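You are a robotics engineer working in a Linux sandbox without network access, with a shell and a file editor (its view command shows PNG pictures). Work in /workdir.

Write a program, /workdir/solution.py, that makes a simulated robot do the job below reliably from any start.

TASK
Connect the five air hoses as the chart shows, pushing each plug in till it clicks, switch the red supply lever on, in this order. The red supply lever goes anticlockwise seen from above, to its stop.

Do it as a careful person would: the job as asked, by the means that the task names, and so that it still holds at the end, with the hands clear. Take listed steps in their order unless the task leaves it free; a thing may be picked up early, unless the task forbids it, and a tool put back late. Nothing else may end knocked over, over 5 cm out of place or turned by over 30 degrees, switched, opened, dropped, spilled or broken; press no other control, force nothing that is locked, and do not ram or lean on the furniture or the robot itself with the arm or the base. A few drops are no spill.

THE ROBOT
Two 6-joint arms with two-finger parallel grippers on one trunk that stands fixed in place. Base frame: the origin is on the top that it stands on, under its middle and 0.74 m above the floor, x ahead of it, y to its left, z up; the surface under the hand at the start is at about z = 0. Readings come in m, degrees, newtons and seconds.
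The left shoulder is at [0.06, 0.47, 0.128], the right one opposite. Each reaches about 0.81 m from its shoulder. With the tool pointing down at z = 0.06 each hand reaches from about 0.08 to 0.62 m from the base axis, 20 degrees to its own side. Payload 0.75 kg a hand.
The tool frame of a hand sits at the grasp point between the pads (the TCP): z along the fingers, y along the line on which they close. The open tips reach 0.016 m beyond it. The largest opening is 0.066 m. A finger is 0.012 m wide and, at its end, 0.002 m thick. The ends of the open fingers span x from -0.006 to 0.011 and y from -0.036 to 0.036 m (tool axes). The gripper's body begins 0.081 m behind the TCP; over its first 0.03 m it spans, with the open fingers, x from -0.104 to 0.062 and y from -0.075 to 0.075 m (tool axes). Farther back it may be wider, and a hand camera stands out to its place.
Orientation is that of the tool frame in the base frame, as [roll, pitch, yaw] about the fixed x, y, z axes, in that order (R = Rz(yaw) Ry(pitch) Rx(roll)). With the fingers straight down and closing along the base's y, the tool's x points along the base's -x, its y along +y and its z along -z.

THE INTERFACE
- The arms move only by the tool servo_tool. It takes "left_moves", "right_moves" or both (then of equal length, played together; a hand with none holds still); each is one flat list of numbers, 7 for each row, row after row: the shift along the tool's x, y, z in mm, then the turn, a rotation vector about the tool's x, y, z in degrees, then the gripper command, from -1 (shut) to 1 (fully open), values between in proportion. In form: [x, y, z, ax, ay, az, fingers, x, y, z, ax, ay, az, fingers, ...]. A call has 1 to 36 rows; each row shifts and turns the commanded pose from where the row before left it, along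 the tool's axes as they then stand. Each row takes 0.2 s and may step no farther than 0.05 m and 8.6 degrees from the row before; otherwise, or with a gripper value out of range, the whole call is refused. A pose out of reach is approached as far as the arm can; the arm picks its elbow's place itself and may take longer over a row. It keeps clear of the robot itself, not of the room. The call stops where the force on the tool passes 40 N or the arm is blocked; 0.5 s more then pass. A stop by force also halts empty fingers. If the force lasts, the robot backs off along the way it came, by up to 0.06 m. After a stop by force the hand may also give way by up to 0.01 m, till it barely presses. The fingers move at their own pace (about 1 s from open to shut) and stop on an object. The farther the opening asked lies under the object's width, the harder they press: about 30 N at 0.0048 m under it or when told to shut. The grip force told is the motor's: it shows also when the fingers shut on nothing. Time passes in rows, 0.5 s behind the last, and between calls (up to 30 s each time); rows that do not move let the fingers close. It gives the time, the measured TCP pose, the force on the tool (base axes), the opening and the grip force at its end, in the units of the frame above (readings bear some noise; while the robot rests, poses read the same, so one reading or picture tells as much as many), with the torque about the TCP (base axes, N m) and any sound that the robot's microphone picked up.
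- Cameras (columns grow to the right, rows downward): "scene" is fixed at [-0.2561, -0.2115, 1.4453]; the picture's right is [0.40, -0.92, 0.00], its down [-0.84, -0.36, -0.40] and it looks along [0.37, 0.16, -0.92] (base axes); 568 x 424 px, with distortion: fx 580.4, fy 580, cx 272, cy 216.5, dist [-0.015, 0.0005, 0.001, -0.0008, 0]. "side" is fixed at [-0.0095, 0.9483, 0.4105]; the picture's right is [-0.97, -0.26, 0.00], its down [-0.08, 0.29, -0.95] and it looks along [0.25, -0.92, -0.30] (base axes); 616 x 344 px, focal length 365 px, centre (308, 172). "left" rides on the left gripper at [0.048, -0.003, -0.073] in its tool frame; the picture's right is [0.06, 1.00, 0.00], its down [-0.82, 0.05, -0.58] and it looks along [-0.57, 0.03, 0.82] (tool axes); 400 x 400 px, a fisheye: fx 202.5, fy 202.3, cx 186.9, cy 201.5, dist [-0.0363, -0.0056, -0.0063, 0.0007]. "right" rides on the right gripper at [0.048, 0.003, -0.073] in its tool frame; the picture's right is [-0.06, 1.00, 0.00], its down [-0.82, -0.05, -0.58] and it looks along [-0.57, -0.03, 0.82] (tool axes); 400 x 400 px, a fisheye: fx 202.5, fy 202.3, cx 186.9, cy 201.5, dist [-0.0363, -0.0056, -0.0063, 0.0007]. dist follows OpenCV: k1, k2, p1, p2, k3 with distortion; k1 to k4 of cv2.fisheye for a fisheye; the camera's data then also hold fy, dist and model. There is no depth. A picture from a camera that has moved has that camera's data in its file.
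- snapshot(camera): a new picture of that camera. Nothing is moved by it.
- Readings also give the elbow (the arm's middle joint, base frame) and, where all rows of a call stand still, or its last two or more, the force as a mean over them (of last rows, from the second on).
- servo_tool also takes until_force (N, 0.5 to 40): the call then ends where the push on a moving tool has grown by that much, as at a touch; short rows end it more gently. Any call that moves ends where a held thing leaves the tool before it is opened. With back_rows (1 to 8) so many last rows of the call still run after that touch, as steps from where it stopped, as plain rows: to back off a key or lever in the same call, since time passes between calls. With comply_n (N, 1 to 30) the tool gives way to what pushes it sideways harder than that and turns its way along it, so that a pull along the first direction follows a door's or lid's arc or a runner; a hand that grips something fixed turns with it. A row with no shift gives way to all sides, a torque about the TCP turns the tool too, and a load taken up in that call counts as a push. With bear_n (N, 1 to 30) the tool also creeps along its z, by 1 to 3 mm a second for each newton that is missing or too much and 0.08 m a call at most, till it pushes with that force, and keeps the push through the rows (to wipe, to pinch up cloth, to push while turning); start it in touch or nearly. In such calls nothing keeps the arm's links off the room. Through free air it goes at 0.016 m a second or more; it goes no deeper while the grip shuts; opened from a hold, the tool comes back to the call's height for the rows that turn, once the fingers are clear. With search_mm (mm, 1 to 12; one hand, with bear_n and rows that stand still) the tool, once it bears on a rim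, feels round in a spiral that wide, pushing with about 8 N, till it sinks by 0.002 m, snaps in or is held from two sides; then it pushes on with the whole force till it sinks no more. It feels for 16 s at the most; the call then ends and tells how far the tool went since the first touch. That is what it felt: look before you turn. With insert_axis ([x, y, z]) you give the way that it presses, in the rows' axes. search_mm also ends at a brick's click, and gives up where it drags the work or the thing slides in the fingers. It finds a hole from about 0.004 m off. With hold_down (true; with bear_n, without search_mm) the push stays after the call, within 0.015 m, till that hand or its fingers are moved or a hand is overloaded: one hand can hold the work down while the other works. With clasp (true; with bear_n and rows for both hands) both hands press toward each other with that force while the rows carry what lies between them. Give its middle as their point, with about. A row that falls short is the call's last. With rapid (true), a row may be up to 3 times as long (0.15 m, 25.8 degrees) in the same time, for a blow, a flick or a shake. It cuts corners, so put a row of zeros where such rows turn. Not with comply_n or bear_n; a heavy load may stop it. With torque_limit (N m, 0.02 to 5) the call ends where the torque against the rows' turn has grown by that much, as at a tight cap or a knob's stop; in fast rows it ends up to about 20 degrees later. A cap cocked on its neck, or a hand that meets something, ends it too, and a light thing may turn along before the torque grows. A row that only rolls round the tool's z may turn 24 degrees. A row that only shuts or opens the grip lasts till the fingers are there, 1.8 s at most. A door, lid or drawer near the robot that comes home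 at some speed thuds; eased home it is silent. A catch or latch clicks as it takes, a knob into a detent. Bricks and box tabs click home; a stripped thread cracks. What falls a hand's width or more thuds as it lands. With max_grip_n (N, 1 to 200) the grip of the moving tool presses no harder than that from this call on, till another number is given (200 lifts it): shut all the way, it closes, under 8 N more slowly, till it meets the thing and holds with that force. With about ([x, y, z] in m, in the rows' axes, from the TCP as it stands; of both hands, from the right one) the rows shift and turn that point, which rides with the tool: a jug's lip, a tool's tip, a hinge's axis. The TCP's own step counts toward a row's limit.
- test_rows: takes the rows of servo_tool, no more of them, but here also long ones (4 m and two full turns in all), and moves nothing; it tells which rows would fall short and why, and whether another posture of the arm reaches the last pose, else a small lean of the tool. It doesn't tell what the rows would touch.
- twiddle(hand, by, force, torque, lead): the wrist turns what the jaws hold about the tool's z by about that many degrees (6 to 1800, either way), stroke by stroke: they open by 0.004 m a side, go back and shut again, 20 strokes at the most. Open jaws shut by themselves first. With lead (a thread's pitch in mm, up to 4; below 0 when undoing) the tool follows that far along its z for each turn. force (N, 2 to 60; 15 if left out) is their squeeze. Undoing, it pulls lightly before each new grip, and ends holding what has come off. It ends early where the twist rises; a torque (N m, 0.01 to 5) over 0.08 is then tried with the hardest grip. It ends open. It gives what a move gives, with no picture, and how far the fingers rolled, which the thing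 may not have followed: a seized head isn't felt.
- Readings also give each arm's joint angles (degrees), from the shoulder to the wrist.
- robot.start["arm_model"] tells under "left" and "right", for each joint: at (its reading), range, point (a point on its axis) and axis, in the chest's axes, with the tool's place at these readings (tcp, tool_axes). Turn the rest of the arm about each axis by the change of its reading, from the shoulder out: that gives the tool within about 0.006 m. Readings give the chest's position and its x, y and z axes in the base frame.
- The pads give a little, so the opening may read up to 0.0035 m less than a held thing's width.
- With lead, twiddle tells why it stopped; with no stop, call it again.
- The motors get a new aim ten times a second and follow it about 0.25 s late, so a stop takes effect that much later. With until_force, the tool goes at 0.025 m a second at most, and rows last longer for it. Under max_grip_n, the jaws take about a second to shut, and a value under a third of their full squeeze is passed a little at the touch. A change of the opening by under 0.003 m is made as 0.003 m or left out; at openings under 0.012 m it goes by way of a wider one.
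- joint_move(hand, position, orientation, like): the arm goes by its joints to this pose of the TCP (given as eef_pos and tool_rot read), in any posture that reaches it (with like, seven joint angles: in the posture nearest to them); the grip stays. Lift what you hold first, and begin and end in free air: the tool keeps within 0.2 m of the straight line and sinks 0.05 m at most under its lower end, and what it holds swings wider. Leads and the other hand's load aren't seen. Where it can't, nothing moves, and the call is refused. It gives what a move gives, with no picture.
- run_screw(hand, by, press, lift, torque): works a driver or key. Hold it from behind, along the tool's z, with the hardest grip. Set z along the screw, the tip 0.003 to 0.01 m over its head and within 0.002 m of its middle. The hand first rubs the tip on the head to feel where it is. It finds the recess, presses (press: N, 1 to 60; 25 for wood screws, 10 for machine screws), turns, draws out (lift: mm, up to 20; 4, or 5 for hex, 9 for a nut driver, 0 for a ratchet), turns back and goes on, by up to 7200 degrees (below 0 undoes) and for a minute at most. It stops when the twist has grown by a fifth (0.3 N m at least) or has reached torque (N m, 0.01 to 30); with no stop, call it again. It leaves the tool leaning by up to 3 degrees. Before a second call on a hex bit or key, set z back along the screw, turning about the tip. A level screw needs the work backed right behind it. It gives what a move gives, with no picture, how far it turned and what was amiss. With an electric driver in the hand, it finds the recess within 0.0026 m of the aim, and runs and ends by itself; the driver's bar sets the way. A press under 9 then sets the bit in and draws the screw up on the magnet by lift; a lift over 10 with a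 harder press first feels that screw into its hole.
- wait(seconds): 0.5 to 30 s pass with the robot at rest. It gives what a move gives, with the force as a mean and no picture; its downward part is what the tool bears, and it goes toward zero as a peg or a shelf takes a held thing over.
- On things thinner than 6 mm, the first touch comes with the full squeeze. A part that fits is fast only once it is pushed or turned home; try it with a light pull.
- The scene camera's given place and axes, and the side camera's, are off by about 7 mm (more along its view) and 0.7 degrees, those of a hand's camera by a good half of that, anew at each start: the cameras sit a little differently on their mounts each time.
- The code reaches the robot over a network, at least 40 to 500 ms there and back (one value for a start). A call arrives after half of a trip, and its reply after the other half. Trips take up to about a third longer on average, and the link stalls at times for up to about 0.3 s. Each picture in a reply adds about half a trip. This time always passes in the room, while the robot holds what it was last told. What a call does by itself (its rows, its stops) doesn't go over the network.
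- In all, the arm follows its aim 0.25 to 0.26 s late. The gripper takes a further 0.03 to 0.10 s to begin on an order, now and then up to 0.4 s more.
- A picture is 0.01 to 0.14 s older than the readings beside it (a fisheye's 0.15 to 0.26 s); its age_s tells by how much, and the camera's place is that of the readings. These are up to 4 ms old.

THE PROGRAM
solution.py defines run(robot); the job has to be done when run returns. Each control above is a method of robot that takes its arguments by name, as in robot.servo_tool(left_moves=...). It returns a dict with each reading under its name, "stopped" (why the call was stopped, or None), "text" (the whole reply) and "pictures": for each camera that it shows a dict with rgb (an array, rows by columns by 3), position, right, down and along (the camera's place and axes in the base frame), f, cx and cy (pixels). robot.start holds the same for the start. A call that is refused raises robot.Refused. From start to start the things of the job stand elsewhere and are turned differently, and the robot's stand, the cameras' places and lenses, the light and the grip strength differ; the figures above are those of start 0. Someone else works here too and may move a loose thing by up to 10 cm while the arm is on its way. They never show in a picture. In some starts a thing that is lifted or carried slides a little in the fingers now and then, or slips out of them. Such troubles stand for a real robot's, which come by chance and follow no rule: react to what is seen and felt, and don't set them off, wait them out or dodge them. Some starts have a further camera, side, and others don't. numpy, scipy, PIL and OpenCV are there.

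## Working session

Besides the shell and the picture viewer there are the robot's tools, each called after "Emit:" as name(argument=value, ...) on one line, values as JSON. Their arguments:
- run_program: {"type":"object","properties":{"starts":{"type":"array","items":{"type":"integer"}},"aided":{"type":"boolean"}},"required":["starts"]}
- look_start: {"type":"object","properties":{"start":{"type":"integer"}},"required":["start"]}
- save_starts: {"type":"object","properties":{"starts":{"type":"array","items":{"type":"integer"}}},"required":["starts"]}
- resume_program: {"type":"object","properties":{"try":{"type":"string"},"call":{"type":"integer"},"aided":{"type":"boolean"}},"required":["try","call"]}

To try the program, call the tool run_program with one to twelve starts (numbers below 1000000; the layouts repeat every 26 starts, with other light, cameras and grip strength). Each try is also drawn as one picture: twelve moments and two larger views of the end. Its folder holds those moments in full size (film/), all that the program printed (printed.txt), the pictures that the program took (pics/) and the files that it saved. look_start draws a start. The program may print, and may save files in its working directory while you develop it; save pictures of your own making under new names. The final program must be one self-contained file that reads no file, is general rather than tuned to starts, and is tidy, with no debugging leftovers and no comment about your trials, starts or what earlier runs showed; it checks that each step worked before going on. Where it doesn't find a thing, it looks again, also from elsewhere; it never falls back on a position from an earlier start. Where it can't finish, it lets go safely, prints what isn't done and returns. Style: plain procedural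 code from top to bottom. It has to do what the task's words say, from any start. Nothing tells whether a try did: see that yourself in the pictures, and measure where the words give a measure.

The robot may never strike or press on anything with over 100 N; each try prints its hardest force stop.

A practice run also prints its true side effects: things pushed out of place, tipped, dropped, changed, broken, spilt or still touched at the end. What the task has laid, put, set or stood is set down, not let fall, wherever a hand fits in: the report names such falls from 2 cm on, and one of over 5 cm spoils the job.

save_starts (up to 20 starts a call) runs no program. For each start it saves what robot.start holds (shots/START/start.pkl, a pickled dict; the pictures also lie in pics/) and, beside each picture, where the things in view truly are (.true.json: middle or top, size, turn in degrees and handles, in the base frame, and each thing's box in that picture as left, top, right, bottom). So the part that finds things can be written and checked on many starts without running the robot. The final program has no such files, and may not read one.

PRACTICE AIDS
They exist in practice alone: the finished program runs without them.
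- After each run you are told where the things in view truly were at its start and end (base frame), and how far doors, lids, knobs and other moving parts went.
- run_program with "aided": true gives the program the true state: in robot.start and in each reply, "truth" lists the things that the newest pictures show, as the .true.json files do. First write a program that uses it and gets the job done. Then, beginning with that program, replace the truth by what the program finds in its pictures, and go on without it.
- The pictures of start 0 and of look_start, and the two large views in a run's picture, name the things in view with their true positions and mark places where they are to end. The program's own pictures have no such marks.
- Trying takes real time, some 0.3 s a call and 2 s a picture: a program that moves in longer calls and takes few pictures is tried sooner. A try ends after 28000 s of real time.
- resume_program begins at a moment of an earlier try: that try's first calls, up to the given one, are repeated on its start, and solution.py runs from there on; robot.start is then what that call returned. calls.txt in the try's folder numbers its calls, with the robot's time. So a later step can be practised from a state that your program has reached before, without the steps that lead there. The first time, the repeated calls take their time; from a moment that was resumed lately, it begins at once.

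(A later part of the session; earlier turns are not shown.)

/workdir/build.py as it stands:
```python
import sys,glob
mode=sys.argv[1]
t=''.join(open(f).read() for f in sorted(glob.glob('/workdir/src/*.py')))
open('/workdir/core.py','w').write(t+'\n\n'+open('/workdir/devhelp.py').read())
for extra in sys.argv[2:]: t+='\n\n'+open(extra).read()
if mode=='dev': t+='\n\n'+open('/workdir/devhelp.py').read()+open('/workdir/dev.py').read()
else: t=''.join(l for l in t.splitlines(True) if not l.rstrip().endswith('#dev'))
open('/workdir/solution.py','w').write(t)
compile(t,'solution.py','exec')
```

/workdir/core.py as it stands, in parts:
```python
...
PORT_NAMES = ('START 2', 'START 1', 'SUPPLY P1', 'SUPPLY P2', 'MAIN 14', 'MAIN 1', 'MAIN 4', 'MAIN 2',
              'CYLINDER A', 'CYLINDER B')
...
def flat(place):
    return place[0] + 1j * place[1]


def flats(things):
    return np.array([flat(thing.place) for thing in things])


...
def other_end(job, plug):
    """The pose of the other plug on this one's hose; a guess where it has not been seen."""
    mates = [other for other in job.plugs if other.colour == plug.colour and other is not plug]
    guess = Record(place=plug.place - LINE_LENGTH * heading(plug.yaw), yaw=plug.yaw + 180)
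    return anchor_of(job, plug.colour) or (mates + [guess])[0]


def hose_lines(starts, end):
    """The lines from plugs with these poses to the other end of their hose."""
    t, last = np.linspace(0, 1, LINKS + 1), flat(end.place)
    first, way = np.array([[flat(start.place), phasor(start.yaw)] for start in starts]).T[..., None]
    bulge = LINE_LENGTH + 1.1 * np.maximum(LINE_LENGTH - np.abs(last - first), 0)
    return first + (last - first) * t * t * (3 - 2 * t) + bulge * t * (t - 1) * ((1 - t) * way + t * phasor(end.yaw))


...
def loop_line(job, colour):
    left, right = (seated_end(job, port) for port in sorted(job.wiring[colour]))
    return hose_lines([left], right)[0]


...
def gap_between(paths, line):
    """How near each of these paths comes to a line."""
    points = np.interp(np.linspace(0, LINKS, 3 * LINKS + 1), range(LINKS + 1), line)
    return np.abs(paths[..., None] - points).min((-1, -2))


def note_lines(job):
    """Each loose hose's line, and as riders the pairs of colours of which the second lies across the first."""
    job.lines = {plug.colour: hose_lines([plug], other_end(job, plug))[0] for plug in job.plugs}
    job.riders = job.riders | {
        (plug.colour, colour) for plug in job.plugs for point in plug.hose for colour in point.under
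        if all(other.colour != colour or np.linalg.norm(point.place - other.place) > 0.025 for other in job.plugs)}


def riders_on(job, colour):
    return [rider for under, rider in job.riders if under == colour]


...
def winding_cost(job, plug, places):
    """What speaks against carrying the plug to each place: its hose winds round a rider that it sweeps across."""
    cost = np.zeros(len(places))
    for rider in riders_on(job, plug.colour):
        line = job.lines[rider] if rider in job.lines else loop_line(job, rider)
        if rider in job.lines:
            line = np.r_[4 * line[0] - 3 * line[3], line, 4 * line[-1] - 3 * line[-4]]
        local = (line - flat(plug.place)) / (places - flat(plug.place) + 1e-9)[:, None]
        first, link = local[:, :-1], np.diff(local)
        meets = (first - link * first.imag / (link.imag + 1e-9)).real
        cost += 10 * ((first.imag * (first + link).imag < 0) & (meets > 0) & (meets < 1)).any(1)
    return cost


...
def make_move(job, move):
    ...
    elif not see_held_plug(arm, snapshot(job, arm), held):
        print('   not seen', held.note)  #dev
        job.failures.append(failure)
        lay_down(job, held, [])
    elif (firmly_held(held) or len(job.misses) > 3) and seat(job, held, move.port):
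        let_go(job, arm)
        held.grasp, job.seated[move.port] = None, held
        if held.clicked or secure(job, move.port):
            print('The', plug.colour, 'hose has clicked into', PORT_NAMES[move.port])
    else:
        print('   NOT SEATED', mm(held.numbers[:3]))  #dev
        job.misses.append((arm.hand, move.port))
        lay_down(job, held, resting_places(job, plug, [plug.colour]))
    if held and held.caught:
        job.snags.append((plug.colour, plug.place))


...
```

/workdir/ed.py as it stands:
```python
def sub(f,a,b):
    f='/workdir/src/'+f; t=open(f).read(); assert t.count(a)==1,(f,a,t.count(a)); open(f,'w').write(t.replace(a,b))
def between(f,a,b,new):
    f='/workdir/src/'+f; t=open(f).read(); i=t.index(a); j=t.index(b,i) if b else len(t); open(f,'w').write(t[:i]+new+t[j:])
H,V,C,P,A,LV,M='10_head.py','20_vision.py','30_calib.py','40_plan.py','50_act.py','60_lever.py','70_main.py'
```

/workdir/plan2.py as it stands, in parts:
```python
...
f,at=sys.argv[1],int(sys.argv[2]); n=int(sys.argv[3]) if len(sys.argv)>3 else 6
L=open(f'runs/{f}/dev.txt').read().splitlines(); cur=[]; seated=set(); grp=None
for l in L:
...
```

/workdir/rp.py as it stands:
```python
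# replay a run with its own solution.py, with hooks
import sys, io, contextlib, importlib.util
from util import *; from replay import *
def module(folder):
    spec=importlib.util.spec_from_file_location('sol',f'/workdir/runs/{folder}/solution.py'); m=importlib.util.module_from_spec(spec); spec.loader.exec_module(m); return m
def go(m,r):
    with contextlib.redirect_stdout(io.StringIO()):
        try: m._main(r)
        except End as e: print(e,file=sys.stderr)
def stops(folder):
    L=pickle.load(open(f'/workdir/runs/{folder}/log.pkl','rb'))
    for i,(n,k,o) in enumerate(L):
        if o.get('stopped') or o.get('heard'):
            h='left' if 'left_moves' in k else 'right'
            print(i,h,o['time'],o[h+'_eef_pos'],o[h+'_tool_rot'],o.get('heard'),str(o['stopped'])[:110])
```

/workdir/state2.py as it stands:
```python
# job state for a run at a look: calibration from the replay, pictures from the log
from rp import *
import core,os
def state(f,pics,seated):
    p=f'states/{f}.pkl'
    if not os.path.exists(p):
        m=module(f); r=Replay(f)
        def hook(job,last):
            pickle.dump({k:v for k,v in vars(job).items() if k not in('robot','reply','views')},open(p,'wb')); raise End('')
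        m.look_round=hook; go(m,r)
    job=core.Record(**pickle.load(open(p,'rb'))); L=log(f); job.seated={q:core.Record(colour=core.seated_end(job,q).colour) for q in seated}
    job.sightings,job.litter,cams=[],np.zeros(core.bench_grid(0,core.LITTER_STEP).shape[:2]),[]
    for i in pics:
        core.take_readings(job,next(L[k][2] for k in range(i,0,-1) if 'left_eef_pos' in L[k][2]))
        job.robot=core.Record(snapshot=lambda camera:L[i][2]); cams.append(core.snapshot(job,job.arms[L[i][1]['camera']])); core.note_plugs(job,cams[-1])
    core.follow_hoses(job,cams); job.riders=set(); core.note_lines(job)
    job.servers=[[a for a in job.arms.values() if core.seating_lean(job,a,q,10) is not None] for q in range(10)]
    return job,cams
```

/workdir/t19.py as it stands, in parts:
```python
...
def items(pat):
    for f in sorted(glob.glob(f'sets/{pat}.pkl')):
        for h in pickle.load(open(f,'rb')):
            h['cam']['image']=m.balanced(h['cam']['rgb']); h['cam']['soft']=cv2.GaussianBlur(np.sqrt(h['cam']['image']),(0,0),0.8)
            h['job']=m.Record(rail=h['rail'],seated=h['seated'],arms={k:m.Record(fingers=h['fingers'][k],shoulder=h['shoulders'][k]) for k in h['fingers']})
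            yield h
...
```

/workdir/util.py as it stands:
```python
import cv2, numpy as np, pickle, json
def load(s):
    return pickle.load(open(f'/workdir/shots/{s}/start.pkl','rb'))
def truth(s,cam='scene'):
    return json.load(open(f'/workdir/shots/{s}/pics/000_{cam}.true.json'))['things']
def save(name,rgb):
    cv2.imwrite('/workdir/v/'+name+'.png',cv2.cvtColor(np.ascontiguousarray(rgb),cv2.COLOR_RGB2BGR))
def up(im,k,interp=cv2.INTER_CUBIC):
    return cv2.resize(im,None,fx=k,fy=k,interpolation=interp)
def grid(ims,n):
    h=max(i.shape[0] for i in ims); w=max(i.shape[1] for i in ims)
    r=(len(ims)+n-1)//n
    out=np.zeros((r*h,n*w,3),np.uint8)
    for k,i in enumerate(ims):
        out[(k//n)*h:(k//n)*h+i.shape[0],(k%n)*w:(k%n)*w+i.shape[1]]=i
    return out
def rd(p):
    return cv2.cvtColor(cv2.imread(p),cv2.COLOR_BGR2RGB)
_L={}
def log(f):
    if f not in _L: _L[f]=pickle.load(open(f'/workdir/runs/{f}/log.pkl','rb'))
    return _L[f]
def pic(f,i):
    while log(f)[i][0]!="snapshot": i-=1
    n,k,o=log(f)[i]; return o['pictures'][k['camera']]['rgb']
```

View /workdir/v/a.png

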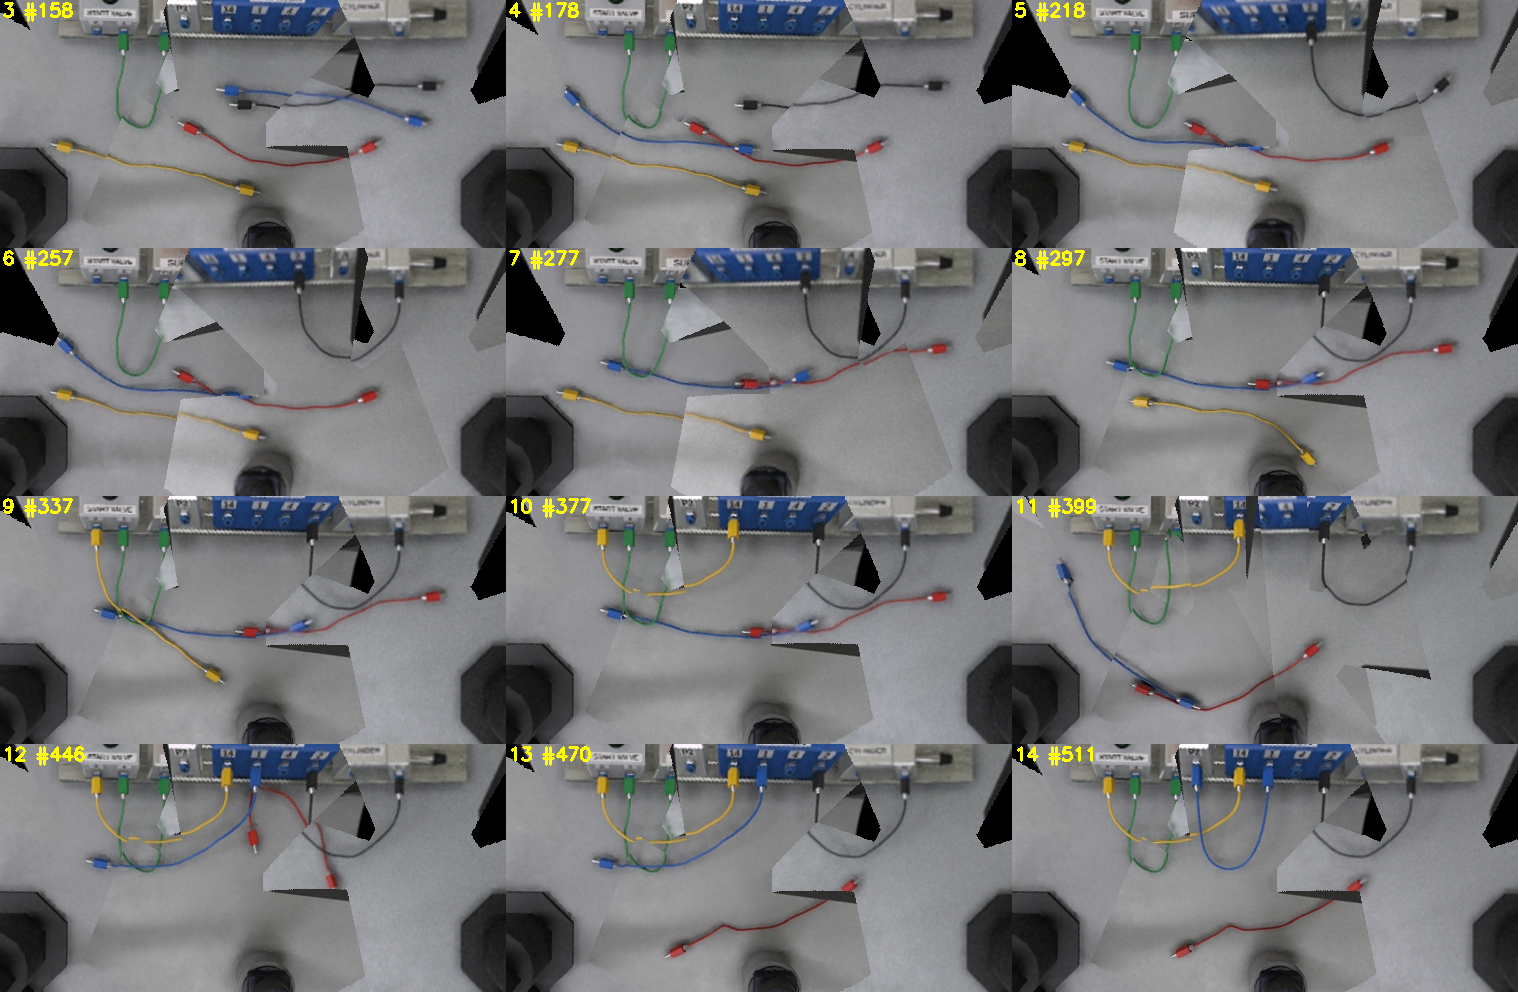

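```bash
cd /workdir && cat > t82.py <<'EOF'
from core import *; import sys,re,os
from state2 import state
for f in sys.argv[1:]:
    L=open(f'runs/{f}/dev.txt').read().splitlines(); cur=[]; seated=set()
    for l in L:
        s=l.strip()
        if s.startswith('[pic'): cur.append(int(s.split()[1]))
        elif s.startswith('look'):
            grp=cur[-int(s.split()[1]):]; st=sorted(seated); cur=[]
            if '{' in s and len(grp)<8:
                job,cams=state(f,grp,st); out={}
                for plug in job.plugs:
                    for point in plug.hose:
                        for c in point.under:
                            if all(o.colour!=c or np.linalg.norm(point.place-o.place)>0.025 for o in job.plugs):
                                line=job.lines[c] if c in job.lines else loop_line(job,c)
                                g=gap_between(np.array([[flat(point.place)]]),line)[0]
                                k=c[:3]+('' if c in job.lines else 'L')+'>'+plug.colour[:3]; out.setdefault(k,[]).append(round(g*1000))
                print(f[-3:],grp[0],{k:(min(v),len(v)) for k,v in out.items()},flush=True)
        elif 'clicked into' in s: seated.add(PORT_NAMES.index(s.split('into ')[1]))
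EOF
(python3 t82.py 028_start234 028_start237 027_start144 > o1.txt 2>&1 &  python3 t82.py 028_start232 028_start220 028_start208 027_start159 > o2.txt 2>&1; wait); cat o1.txt o2.txt
```

```text
234 43 {'blu>bla': (3, 5)}
234 63 {'blu>bla': (5, 6)}
234 103 {'blu>bla': (1, 5)}
234 158 {'blu>bla': (1, 5)}
234 178 {'bla>red': (87, 2)}
234 218 {'bla>red': (190, 1)}
234 257 {'blaL>red': (190, 1)}
234 277 {'blaL>blu': (129, 1), 'greL>blu': (11, 2), 'blaL>red': (95, 1)}
234 297 {'blaL>red': (95, 1), 'greL>blu': (6, 3)}
234 337 {'blaL>red': (96, 1), 'greL>blu': (7, 4), 'yel>blu': (1, 4), 'blaL>blu': (315, 2)}
234 377 {'blaL>red': (96, 1), 'greL>blu': (12, 1)}
234 399 {'blaL>red': (334, 3)}
234 446 {'blu>red': (3, 4)}

237 63 {'blu>bla': (11, 2)}
237 83 {'blu>bla': (6, 2)}
237 141 {'blu>bla': (10, 2)}
237 184 {'blu>bla': (5, 2)}
237 209 {'blu>bla': (6, 2)}
237 245 {'bla>yel': (91, 2), 'blu>bla': (17, 2)}
237 302 {'bla>yel': (40, 2)}
144 43 {'bla>blu': (7, 4)}
144 67 {'bla>blu': (8, 4), 'red>bla': (7, 4)}
144 107 {'red>bla': (6, 4), 'bla>blu': (8, 4)}
144 161 {'red>bla': (6, 4), 'bla>blu': (8, 4)}
144 187 {'bla>blu': (10, 4)}
144 239 {'bla>blu': (12, 4)}
144 261 {'bla>blu': (8, 4)}
144 307 {'bla>blu': (11, 4)}
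144 361 {'bla>blu': (3, 2)}
144 400 {'bla>blu': (3, 2)}
144 480 {'blu>red': (9, 2), 'blaL>blu': (185, 1)}
144 520 {'bluL>red': (4, 1)}

232 45 {'yel>red': (3, 2)}
232 146 {'blaL>yel': (254, 2), 'yel>red': (3, 2)}
232 238 {'yel>red': (3, 2)}
232 272 {'yel>red': (7, 6)}

220 219 {'blu>bla': (2, 4)}
220 274 {'blu>bla': (29, 1)}
220 328 {'bluL>bla': (6, 4)}
220 401 {'bluL>bla': (7, 3)}
220 417 {'bluL>bla': (7, 3)}
220 464 {'bluL>bla': (6, 3)}

208 43 {'blu>bla': (9, 4)}
208 64 {'blu>bla': (12, 4)}
208 104 {'blu>bla': (14, 4)}
208 157 {'blu>bla': (8, 4)}
208 177 {'blu>red': (2, 2)}
208 321 {'blu>red': (10, 1), 'red>blu': (7, 3)}
208 377 {'redL>blu': (7, 2)}
159 63 {'blu>bla': (16, 1)}
159 121 {'blu>bla': (5, 3)}
159 198 {'blu>bla': (4, 1), 'bla>red': (426, 2)}
159 233 {'bla>red': (425, 2)}
159 539 {'blaL>blu': (4, 3)}
159 617 {'blaL>blu': (12, 1)}
```

```bash
cd /workdir && cat > e7.py <<'EOF'
from ed import *
between(P,'def note_lines','def riders_on','''def line_of(job, colour):
    return job.lines[colour] if colour in job.lines else loop_line(job, colour)


def note_lines(job):
    """Each loose hose's line, and as riders the pairs of colours of which the second lies across the first.

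    What covers a hose where no such line runs is a shadow, and a plug that only hides it is no rider.
    """
    job.lines = {plug.colour: hose_lines([plug], other_end(job, plug))[0] for plug in job.plugs}
    for point in [point for plug in job.plugs for point in plug.hose]:
        point.under = [colour for colour in point.under if gap_between(flats([point]), line_of(job, colour)) < 0.035]
        hiding = [plug.colour for plug in job.plugs if np.linalg.norm(point.place - plug.place) < 0.025]
        job.riders = job.riders | {(point.colour, colour) for colour in point.under if colour not in hiding}


''')
sub(P,'''        line = job.lines[rider] if rider in job.lines else loop_line(job, rider)
''','''        line = line_of(job, rider)
''')
EOF
python3 e7.py && python3 build.py dev && python3 plan2.py 028_start234 263 3 && python3 plan2.py 028_start234 283 3 && python3 plan2.py 027_start130 371 3 && rm -rf src_029 && cp -r src src_029
```

```text
[257, 260, 261] [1, 2, 7, 9] [('red', [0.16, -0.19], -68), ('yellow', [0.09, 0.03], -103), ('red', [0.2, 0.14], 66), ('blue', [0.26, 0.37], 45), ('yellow', [0.16, 0.37], 78), ('blue', [0.17, 0.05], -91)] set()
set() -> set()
  0.3 seat right red [ 0.16 -0.19] CYLINDER A
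  1.0 seat right red [0.2  0.14] MAIN 4
  4.4 shift left red [0.2  0.14] (array([0.14, 0.13]), 59)
[277, 280, 281] [1, 2, 7, 9] [('yellow', [0.09, 0.03], -103), ('red', [0.19, 0.02], 87), ('blue', [0.2, -0.05], -66), ('blue', [0.22, 0.29], 78), ('red', [0.26, -0.31], -83), ('yellow', [0.16, 0.37], 77)] {('blue', 'green')}
{('blue', 'green')} -> {('blue', 'green')}
 11.9 shift right blue [ 0.2  -0.05] (array([ 0.05, -0.15]), -76)
 15.3 seat left blue [ 0.2  -0.05] MAIN 1
 15.9 seat right red [0.19 0.02] MAIN 4
[365, 368, 369] [1, 2, 3, 6, 7, 8, 9] [('blue', [0.19, -0.11], -125), ('yellow', [0.09, 0.03], -102), ('yellow', [0.16, 0.37], 77)] {('blue', 'red')}
set() -> {('blue', 'red')}
 15.6 shift right blue [ 0.19 -0.11] (array([ 0.13, -0.06]), -89)
 20.9 tug left blue [ 0.19 -0.11] (array([ 0.23, -0.04]), array([-0.06,  0.09]))
 22.7 seat left blue [ 0.19 -0.11] MAIN 1
```

Emit:
run_program(starts=[211,237,261,262,264,267,268,269,278], aided=true)

```text
start 211: the program ran to its end; ended at 1675 s after 929 calls; force stops 0; side effects: none; picture: runs/029_start211/film.png
truly, at the start (base frame, m): green air hose middle [0.271, 0.136, 0.003]; green hose plug middle [0.253, 0.318, 0.008], turned 107.0 degrees; green hose plug middle [0.28, -0.046, 0.008], turned 48.0 degrees; blue air hose middle [0.285, -0.288, 0.003]; blue hose plug middle [0.26, -0.107, 0.008], turned 75.0 degrees; blue hose plug middle [0.31, -0.469, 0.008], turned 45.0 degrees; yellow air hose middle [0.133, 0.109, 0.003]; yellow hose plug middle [0.113, 0.289, 0.008], turned 140.0 degrees; yellow hose plug middle [0.202, -0.058, 0.008], turned -156.0 degrees; red air hose middle [0.274, 0.296, 0.003]; red hose plug middle [0.256, 0.478, 0.008], turned 62.0 degrees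; red hose plug middle [0.291, 0.114, 0.008], turned 41.0 degrees; black air hose middle [0.146, -0.182, 0.009]; black hose plug middle [0.223, -0.02, 0.009], turned 58.0 degrees; black hose plug middle [0.107, -0.36, 0.008], turned -3.0 degrees; red supply lever middle [0.369, 0.105, 0.09], turned to 0.0 degrees (shut 0.0, open 90.0)
truly, at the end (base frame, m): green air hose middle [0.219, 0.202, 0.023]; green hose plug middle [0.312, 0.214, 0.045], turned 94.0 degrees; green hose plug middle [0.312, 0.144, 0.045], turned 88.0 degrees; blue air hose middle [0.214, 0.042, 0.029]; blue hose plug middle [0.312, 0.094, 0.045], turned -62.0 degrees; blue hose plug middle [0.312, -0.023, 0.045], turned -89.0 degrees; yellow air hose middle [0.234, 0.144, 0.034]; yellow hose plug middle [0.312, 0.259, 0.045], turned -65.0 degrees; yellow hose plug middle [0.312, 0.024, 0.045], turned 115.0 degrees; red air hose middle [0.216, -0.126, 0.027]; red hose plug middle [0.312, -0.069, 0.045], turned 91.0 degrees; red hose plug middle [0.312, -0.189, 0.045], turned -91.0 degrees; black air hose middle [0.223, -0.205, 0.028]; black hose plug middle [0.312, -0.116, 0.045], turned 93.0 degrees; black hose plug middle [0.312, -0.303, 0.045], turned -82.0 degrees; red supply lever middle [0.383, 0.119, 0.09], turned to 90.0 degrees (shut 0.0, open 90.0)
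truly, parts that move: red supply lever turns from 0 (shut) to 90 (open) degrees: 0 at the start, 0 to 90 on the way, 90 at the end
seated 10 notseated 0 stops 2 | All five hoses are connected and the supply is on. | cpu 192 wall 2418 rss 353

start 237: the program ran to its end; ended at 1549 s after 834 calls; force stops 0; side effects: none; picture: runs/029_start237/film.png
truly, at the start (base frame, m): green air hose middle [0.271, 0.136, 0.003]; green hose plug middle [0.253, 0.318, 0.008], turned 107.0 degrees; green hose plug middle [0.28, -0.046, 0.008], turned 48.0 degrees; blue air hose middle [0.285, -0.288, 0.003]; blue hose plug middle [0.26, -0.107, 0.008], turned 75.0 degrees; blue hose plug middle [0.31, -0.469, 0.008], turned 45.0 degrees; yellow air hose middle [0.133, 0.109, 0.003]; yellow hose plug middle [0.113, 0.289, 0.008], turned 140.0 degrees; yellow hose plug middle [0.202, -0.058, 0.008], turned -156.0 degrees; red air hose middle [0.274, 0.296, 0.003]; red hose plug middle [0.256, 0.478, 0.008], turned 62.0 degrees; red hose plug middle [0.291, 0.114, 0.008], turned 41.0 degrees; black air hose middle [0.146, -0.182, 0.009]; black hose plug middle [0.223, -0.02, 0.009], turned 58.0 degrees; black hose plug middle [0.107, -0.36, 0.008], turned -3.0 degrees; red supply lever middle [0.369, 0.105, 0.09], turned to 0.0 degrees (shut 0.0, open 90.0)
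truly, at the end (base frame, m): green air hose middle [0.213, 0.182, 0.024]; green hose plug middle [0.312, 0.214, 0.045], turned -31.0 degrees; green hose plug middle [0.312, 0.144, 0.045], turned 87.0 degrees; blue air hose middle [0.214, 0.043, 0.03]; blue hose plug middle [0.312, 0.094, 0.045], turned -53.0 degrees; blue hose plug middle [0.312, -0.023, 0.045], turned -128.0 degrees; yellow air hose middle [0.234, 0.143, 0.034]; yellow hose plug middle [0.312, 0.259, 0.045], turned 140.0 degrees; yellow hose plug middle [0.312, 0.024, 0.045], turned -84.0 degrees; red air hose middle [0.216, -0.124, 0.026]; red hose plug middle [0.312, -0.069, 0.045], turned 110.0 degrees; red hose plug middle [0.312, -0.189, 0.045], turned -71.0 degrees; black air hose middle [0.222, -0.206, 0.031]; black hose plug middle [0.312, -0.116, 0.045], turned -84.0 degrees; black hose plug middle [0.312, -0.303, 0.045], turned 156.0 degrees; red supply lever middle [0.383, 0.119, 0.09], turned to 90.0 degrees (shut 0.0, open 90.0)
truly, parts that move: red supply lever turns from 0 (shut) to 90 (open) degrees: 0 at the start, 0 to 90 on the way, 90 at the end
seated 10 notseated 0 stops 3 | All five hoses are connected and the supply is on. | cpu 166 wall 2234 rss 313

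start 261: the program ran to its end; ended at 1027 s after 634 calls; force stops 0; side effects: none; picture: runs/029_start261/film.png
truly, at the start (base frame, m): green air hose middle [0.351, 0.288, 0.003]; green hose plug middle [0.354, 0.471, 0.008], turned 94.0 degrees; green hose plug middle [0.347, 0.105, 0.008], turned 37.0 degrees; blue air hose middle [0.082, -0.136, 0.003]; blue hose plug middle [0.098, 0.047, 0.008], turned 62.0 degrees; blue hose plug middle [0.066, -0.318, 0.008], turned 32.0 degrees; yellow air hose middle [0.212, 0.14, 0.003]; yellow hose plug middle [0.205, 0.323, 0.008], turned 49.0 degrees; yellow hose plug middle [0.219, -0.043, 0.008], turned 62.0 degrees; red air hose middle [0.315, 0.219, 0.003]; red hose plug middle [0.316, 0.402, 0.008], turned 59.0 degrees; red hose plug middle [0.314, 0.036, 0.008], turned 44.0 degrees; black air hose middle [0.228, -0.188, 0.003]; black hose plug middle [0.167, -0.015, 0.008], turned 114.0 degrees; black hose plug middle [0.289, -0.36, 0.008], turned 57.0 degrees; red supply lever middle [0.419, 0.155, 0.09], turned to 0.0 degrees (shut 0.0, open 90.0)
truly, at the end (base frame, m): green air hose middle [0.263, 0.234, 0.024]; green hose plug middle [0.362, 0.264, 0.045], turned -93.0 degrees; green hose plug middle [0.362, 0.194, 0.045], turned 31.0 degrees; blue air hose middle [0.265, 0.09, 0.026]; blue hose plug middle [0.362, 0.144, 0.045], turned 90.0 degrees; blue hose plug middle [0.362, 0.027, 0.045], turned -102.0 degrees; yellow air hose middle [0.284, 0.194, 0.035]; yellow hose plug middle [0.362, 0.309, 0.045], turned -94.0 degrees; yellow hose plug middle [0.362, 0.074, 0.045], turned -95.0 degrees; red air hose middle [0.266, -0.076, 0.026]; red hose plug middle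 [0.362, -0.019, 0.045], turned 109.0 degrees; red hose plug middle [0.362, -0.139, 0.045], turned -90.0 degrees; black air hose middle [0.273, -0.156, 0.027]; black hose plug middle [0.362, -0.066, 0.045], turned -100.0 degrees; black hose plug middle [0.362, -0.253, 0.045], turned 85.0 degrees; red supply lever middle [0.433, 0.169, 0.09], turned to 90.0 degrees (shut 0.0, open 90.0)
truly, parts that move: red supply lever turns from 0 (shut) to 90 (open) degrees: 0 at the start, 0 to 90 on the way, 90 at the end
seated 10 notseated 0 stops 4 | All five hoses are connected and the supply is on. | cpu 109 wall 1575 rss 282

start 262: the program ran to its end; ended at 1406 s after 777 calls; force stops 0; side effects: none; picture: runs/029_start262/film.png
truly, at the start (base frame, m): green air hose middle [0.301, 0.303, 0.003]; green hose plug middle [0.348, 0.479, 0.008], turned 151.0 degrees; green hose plug middle [0.274, 0.122, 0.008], turned 1.0 degrees; blue air hose middle [0.23, -0.152, 0.003]; blue hose plug middle [0.277, 0.025, 0.008], turned 52.0 degrees; blue hose plug middle [0.182, -0.329, 0.008], turned 22.0 degrees; yellow air hose middle [0.058, 0.147, 0.003]; yellow hose plug middle [0.042, 0.329, 0.008], turned 52.0 degrees; yellow hose plug middle [0.074, -0.035, 0.008], turned 65.0 degrees; red air hose middle [0.247, 0.218, 0.003]; red hose plug middle [0.293, 0.396, 0.008], turned 49.0 degrees; red hose plug middle [0.206, 0.04, 0.008], turned 20.0 degrees; black air hose middle [0.267, -0.282, 0.003]; black hose plug middle [0.267, -0.099, 0.008], turned 95.0 degrees; black hose plug middle [0.265, -0.465, 0.008], turned 37.0 degrees; red supply lever middle [0.369, 0.155, 0.09], turned to 0.0 degrees (shut 0.0, open 90.0)
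truly, at the end (base frame, m): green air hose middle [0.213, 0.233, 0.024]; green hose plug middle [0.312, 0.264, 0.045], turned 96.0 degrees; green hose plug middle [0.312, 0.194, 0.045], turned -136.0 degrees; blue air hose middle [0.215, 0.091, 0.025]; blue hose plug middle [0.312, 0.144, 0.045], turned 121.0 degrees; blue hose plug middle [0.312, 0.027, 0.045], turned 73.0 degrees; yellow air hose middle [0.234, 0.195, 0.035]; yellow hose plug middle [0.312, 0.309, 0.045], turned 90.0 degrees; yellow hose plug middle [0.312, 0.074, 0.045], turned 90.0 degrees; red air hose middle [0.215, -0.069, 0.028]; red hose plug middle [0.312, -0.019, 0.045], turned -75.0 degrees; red hose plug middle [0.312, -0.139, 0.045], turned -128.0 degrees; black air hose middle [0.223, -0.155, 0.029]; black hose plug middle [0.312, -0.066, 0.045], turned 89.0 degrees; black hose plug middle [0.312, -0.253, 0.045], turned -107.0 degrees; red supply lever middle [0.383, 0.169, 0.09], turned to 90.0 degrees (shut 0.0, open 90.0)
truly, parts that move: red supply lever turns from 0 (shut) to 90 (open) degrees: 0 at the start, 0 to 90 on the way, 90 at the end
seated 10 notseated 0 stops 2 | All five hoses are connected and the supply is on. | cpu 148 wall 2074 rss 353

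start 264: the program ran to its end; ended at 933 s after 574 calls; force stops 0; side effects: none; picture: runs/029_start264/film.png
truly, at the start (base frame, m): green air hose middle [0.307, 0.179, 0.003]; green hose plug middle [0.299, 0.362, 0.008], turned 120.0 degrees; green hose plug middle [0.314, -0.004, 0.008], turned 23.0 degrees; blue air hose middle [0.075, -0.12, 0.003]; blue hose plug middle [0.054, 0.062, 0.008], turned 73.0 degrees; blue hose plug middle [0.097, -0.302, 0.008], turned 43.0 degrees; yellow air hose middle [0.205, 0.31, 0.003]; yellow hose plug middle [0.205, 0.493, 0.008], turned 46.0 degrees; yellow hose plug middle [0.205, 0.127, 0.008], turned 60.0 degrees; red air hose middle [0.342, 0.305, 0.003]; red hose plug middle [0.35, 0.488, 0.008], turned 67.0 degrees; red hose plug middle [0.354, 0.123, 0.008], turned 26.0 degrees; black air hose middle [0.224, -0.239, 0.003]; black hose plug middle [0.237, -0.056, 0.008], turned 91.0 degrees; black hose plug middle [0.211, -0.421, 0.008], turned 34.0 degrees; red supply lever middle [0.419, 0.155, 0.09], turned to 0.0 degrees (shut 0.0, open 90.0)
truly, at the end (base frame, m): green air hose middle [0.263, 0.232, 0.024]; green hose plug middle [0.362, 0.264, 0.045], turned -119.0 degrees; green hose plug middle [0.362, 0.194, 0.045], turned 88.0 degrees; blue air hose middle [0.265, 0.093, 0.029]; blue hose plug middle [0.362, 0.144, 0.045], turned -90.0 degrees; blue hose plug middle [0.362, 0.027, 0.045], turned 90.0 degrees; yellow air hose middle [0.284, 0.193, 0.034]; yellow hose plug middle [0.362, 0.309, 0.045], turned 90.0 degrees; yellow hose plug middle [0.362, 0.074, 0.045], turned 93.0 degrees; red air hose middle [0.268, -0.079, 0.03]; red hose plug middle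 [0.362, -0.139, 0.045], turned -90.0 degrees; red hose plug middle [0.362, -0.019, 0.045], turned -90.0 degrees; black air hose middle [0.272, -0.157, 0.03]; black hose plug middle [0.362, -0.066, 0.045], turned 90.0 degrees; black hose plug middle [0.362, -0.253, 0.045], turned 89.0 degrees; red supply lever middle [0.433, 0.169, 0.09], turned to 90.0 degrees (shut 0.0, open 90.0)
truly, parts that move: red supply lever turns from 0 (shut) to 90 (open) degrees: 0 at the start, 0 to 90 on the way, 90 at the end
seated 10 notseated 0 stops 2 | All five hoses are connected and the supply is on. | cpu 121 wall 1523 rss 280

start 267: the program ran to its end; ended at 1045 s after 602 calls; force stops 0; side effects: none; picture: runs/029_start267/film.png
truly, at the start (base frame, m): green air hose middle [0.357, 0.269, 0.003]; green hose plug middle [0.387, 0.45, 0.008], turned -56.0 degrees; green hose plug middle [0.329, 0.088, 0.008], turned -76.0 degrees; blue air hose middle [0.179, -0.108, 0.003]; blue hose plug middle [0.127, 0.067, 0.008], turned 83.0 degrees; blue hose plug middle [0.23, -0.284, 0.008], turned 53.0 degrees; yellow air hose middle [0.2, 0.158, 0.003]; yellow hose plug middle [0.208, 0.341, 0.008], turned 42.0 degrees; yellow hose plug middle [0.191, -0.025, 0.008], turned 56.0 degrees; red air hose middle [0.257, 0.233, 0.003]; red hose plug middle [0.294, 0.412, 0.008], turned 48.0 degrees; red hose plug middle [0.22, 0.053, 0.008], turned 33.0 degrees; black air hose middle [0.313, -0.191, 0.003]; black hose plug middle [0.305, -0.008, 0.008], turned 98.0 degrees; black hose plug middle [0.321, -0.374, 0.008], turned 40.0 degrees; red supply lever middle [0.419, 0.155, 0.09], turned to 0.0 degrees (shut 0.0, open 90.0)
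truly, at the end (base frame, m): green air hose middle [0.263, 0.232, 0.024]; green hose plug middle [0.362, 0.264, 0.045], turned 170.0 degrees; green hose plug middle [0.362, 0.194, 0.045], turned 87.0 degrees; blue air hose middle [0.266, 0.093, 0.026]; blue hose plug middle [0.362, 0.144, 0.045], turned -75.0 degrees; blue hose plug middle [0.362, 0.027, 0.045], turned 92.0 degrees; yellow air hose middle [0.284, 0.194, 0.035]; yellow hose plug middle [0.362, 0.309, 0.045], turned -93.0 degrees; yellow hose plug middle [0.362, 0.074, 0.045], turned 85.0 degrees; red air hose middle [0.267, -0.073, 0.028]; red hose plug middle [0.362, -0.019, 0.045], turned 89.0 degrees; red hose plug middle [0.362, -0.139, 0.045], turned -141.0 degrees; black air hose middle [0.273, -0.156, 0.029]; black hose plug middle [0.362, -0.066, 0.045], turned -62.0 degrees; black hose plug middle [0.362, -0.253, 0.045], turned -118.0 degrees; red supply lever middle [0.433, 0.169, 0.09], turned to 90.0 degrees (shut 0.0, open 90.0)
truly, parts that move: red supply lever turns from 0 (shut) to 90 (open) degrees: 0 at the start, 0 to 90 on the way, 90 at the end
seated 10 notseated 0 stops 3 | All five hoses are connected and the supply is on. | cpu 110 wall 1623 rss 283

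start 268: the program ran to its end; ended at 826 s after 529 calls; force stops 0; side effects: none; picture: runs/029_start268/film.png
truly, at the start (base frame, m): green air hose middle [0.296, 0.268, 0.003]; green hose plug middle [0.286, 0.451, 0.008], turned 113.0 degrees; green hose plug middle [0.306, 0.085, 0.008], turned 37.0 degrees; blue air hose middle [0.156, -0.121, 0.003]; blue hose plug middle [0.111, 0.056, 0.008], turned 86.0 degrees; blue hose plug middle [0.204, -0.297, 0.008], turned 61.0 degrees; yellow air hose middle [0.132, 0.098, 0.003]; yellow hose plug middle [0.107, 0.278, 0.008], turned 38.0 degrees; yellow hose plug middle [0.189, -0.075, 0.008], turned 57.0 degrees; red air hose middle [0.273, 0.113, 0.004]; red hose plug middle [0.326, 0.288, 0.008], turned 72.0 degrees; red hose plug middle [0.221, -0.063, 0.008], turned 120.0 degrees; black air hose middle [0.299, -0.23, 0.003]; black hose plug middle [0.278, -0.049, 0.008], turned 102.0 degrees; black hose plug middle [0.32, -0.412, 0.008], turned 44.0 degrees; red supply lever middle [0.419, 0.155, 0.09], turned to 0.0 degrees (shut 0.0, open 90.0)
truly, at the end (base frame, m): green air hose middle [0.263, 0.233, 0.024]; green hose plug middle [0.362, 0.264, 0.045], turned 108.0 degrees; green hose plug middle [0.362, 0.194, 0.045], turned 88.0 degrees; blue air hose middle [0.265, 0.091, 0.027]; blue hose plug middle [0.362, 0.144, 0.045], turned 91.0 degrees; blue hose plug middle [0.362, 0.027, 0.045], turned 90.0 degrees; yellow air hose middle [0.284, 0.194, 0.034]; yellow hose plug middle [0.362, 0.309, 0.045], turned -150.0 degrees; yellow hose plug middle [0.362, 0.074, 0.045], turned 82.0 degrees; red air hose middle [0.266, -0.077, 0.029]; red hose plug middle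 [0.362, -0.019, 0.045], turned 87.0 degrees; red hose plug middle [0.362, -0.139, 0.045], turned -111.0 degrees; black air hose middle [0.273, -0.155, 0.028]; black hose plug middle [0.362, -0.066, 0.045], turned 109.0 degrees; black hose plug middle [0.362, -0.253, 0.045], turned -28.0 degrees; red supply lever middle [0.433, 0.169, 0.09], turned to 90.0 degrees (shut 0.0, open 90.0)
truly, parts that move: red supply lever turns from 0 (shut) to 90 (open) degrees: 0 at the start, 0 to 90 on the way, 90 at the end
seated 10 notseated 0 stops 1 | All five hoses are connected and the supply is on. | cpu 92 wall 1310 rss 271

start 269: the program ran to its end; ended at 1774 s after 916 calls; force stops 0; side effects: none; picture: runs/029_start269/film.png
truly, at the start (base frame, m): green air hose middle [0.309, 0.304, 0.003]; green hose plug middle [0.291, 0.487, 0.008], turned 101.0 degrees; green hose plug middle [0.326, 0.122, 0.008], turned 43.0 degrees; blue air hose middle [0.122, -0.162, 0.003]; blue hose plug middle [0.089, 0.018, 0.008], turned 77.0 degrees; blue hose plug middle [0.155, -0.342, 0.008], turned 47.0 degrees; yellow air hose middle [0.168, 0.201, 0.003]; yellow hose plug middle [0.172, 0.384, 0.008], turned 44.0 degrees; yellow hose plug middle [0.165, 0.018, 0.008], turned 57.0 degrees; red air hose middle [0.149, 0.135, 0.003]; red hose plug middle [0.143, 0.318, 0.008], turned 61.0 degrees; red hose plug middle [0.155, -0.048, 0.008], turned 46.0 degrees; black air hose middle [0.229, -0.233, 0.003]; black hose plug middle [0.245, -0.05, 0.008], turned 90.0 degrees; black hose plug middle [0.213, -0.415, 0.008], turned 33.0 degrees; red supply lever middle [0.419, 0.155, 0.09], turned to 0.0 degrees (shut 0.0, open 90.0)
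truly, at the end (base frame, m): green air hose middle [0.263, 0.236, 0.024]; green hose plug middle [0.362, 0.264, 0.045], turned -108.0 degrees; green hose plug middle [0.362, 0.194, 0.045], turned 78.0 degrees; blue air hose middle [0.264, 0.093, 0.03]; blue hose plug middle [0.362, 0.144, 0.045], turned -35.0 degrees; blue hose plug middle [0.362, 0.027, 0.045], turned 92.0 degrees; yellow air hose middle [0.284, 0.194, 0.034]; yellow hose plug middle [0.361, 0.309, 0.045], turned -89.0 degrees; yellow hose plug middle [0.362, 0.074, 0.045], turned 65.0 degrees; red air hose middle [0.266, -0.073, 0.026]; red hose plug middle [0.362, -0.019, 0.045], turned 92.0 degrees; red hose plug middle [0.362, -0.139, 0.045], turned -134.0 degrees; black air hose middle [0.272, -0.154, 0.03]; black hose plug middle [0.362, -0.066, 0.045], turned 115.0 degrees; black hose plug middle [0.362, -0.253, 0.045], turned 91.0 degrees; red supply lever middle [0.433, 0.169, 0.09], turned to 90.0 degrees (shut 0.0, open 90.0)
truly, parts that move: red supply lever turns from 0 (shut) to 90 (open) degrees: 0 at the start, 0 to 90 on the way, 90 at the end
seated 10 notseated 0 stops 3 | All five hoses are connected and the supply is on. | cpu 117 wall 2399 rss 379

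start 278: the program ran to its end; ended at 1451 s after 696 calls; force stops 0; side effects: none; picture: runs/029_start278/film.png
truly, at the start (base frame, m): green air hose middle [0.307, 0.167, 0.003]; green hose plug middle [0.296, 0.35, 0.008], turned 98.0 degrees; green hose plug middle [0.318, -0.016, 0.008], turned 41.0 degrees; blue air hose middle [0.275, -0.361, 0.003]; blue hose plug middle [0.222, -0.186, 0.008], turned -37.0 degrees; blue hose plug middle [0.33, -0.536, 0.008], turned 5.0 degrees; yellow air hose middle [0.174, 0.094, 0.003]; yellow hose plug middle [0.13, 0.269, 0.008], turned 102.0 degrees; yellow hose plug middle [0.208, -0.082, 0.008], turned 129.0 degrees; red air hose middle [0.195, 0.111, 0.005]; red hose plug middle [0.206, 0.291, 0.008], turned 44.0 degrees; red hose plug middle [0.144, -0.064, 0.008], turned 36.0 degrees; black air hose middle [0.276, -0.199, 0.003]; black hose plug middle [0.255, -0.017, 0.008], turned 168.0 degrees; black hose plug middle [0.305, -0.38, 0.008], turned 6.0 degrees; red supply lever middle [0.419, 0.105, 0.09], turned to 0.0 degrees (shut 0.0, open 90.0)
truly, at the end (base frame, m): green air hose middle [0.263, 0.184, 0.024]; green hose plug middle [0.362, 0.214, 0.045], turned -98.0 degrees; green hose plug middle [0.362, 0.144, 0.045], turned 86.0 degrees; blue air hose middle [0.264, 0.043, 0.031]; blue hose plug middle [0.362, 0.094, 0.045], turned -37.0 degrees; blue hose plug middle [0.362, -0.023, 0.045], turned -148.0 degrees; yellow air hose middle [0.283, 0.144, 0.034]; yellow hose plug middle [0.362, 0.259, 0.045], turned 90.0 degrees; yellow hose plug middle [0.362, 0.024, 0.045], turned 90.0 degrees; red air hose middle [0.265, -0.124, 0.028]; red hose plug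 middle [0.362, -0.069, 0.045], turned 90.0 degrees; red hose plug middle [0.362, -0.189, 0.045], turned 91.0 degrees; black air hose middle [0.273, -0.205, 0.03]; black hose plug middle [0.362, -0.116, 0.045], turned 91.0 degrees; black hose plug middle [0.362, -0.303, 0.045], turned -146.0 degrees; red supply lever middle [0.433, 0.119, 0.09], turned to 90.0 degrees (shut 0.0, open 90.0)
truly, parts that move: red supply lever turns from 0 (shut) to 90 (open) degrees: 0 at the start, 0 to 90 on the way, 90 at the end
seated 10 notseated 0 stops 2 | All five hoses are connected and the supply is on. | cpu 129 wall 2052 rss 350
```

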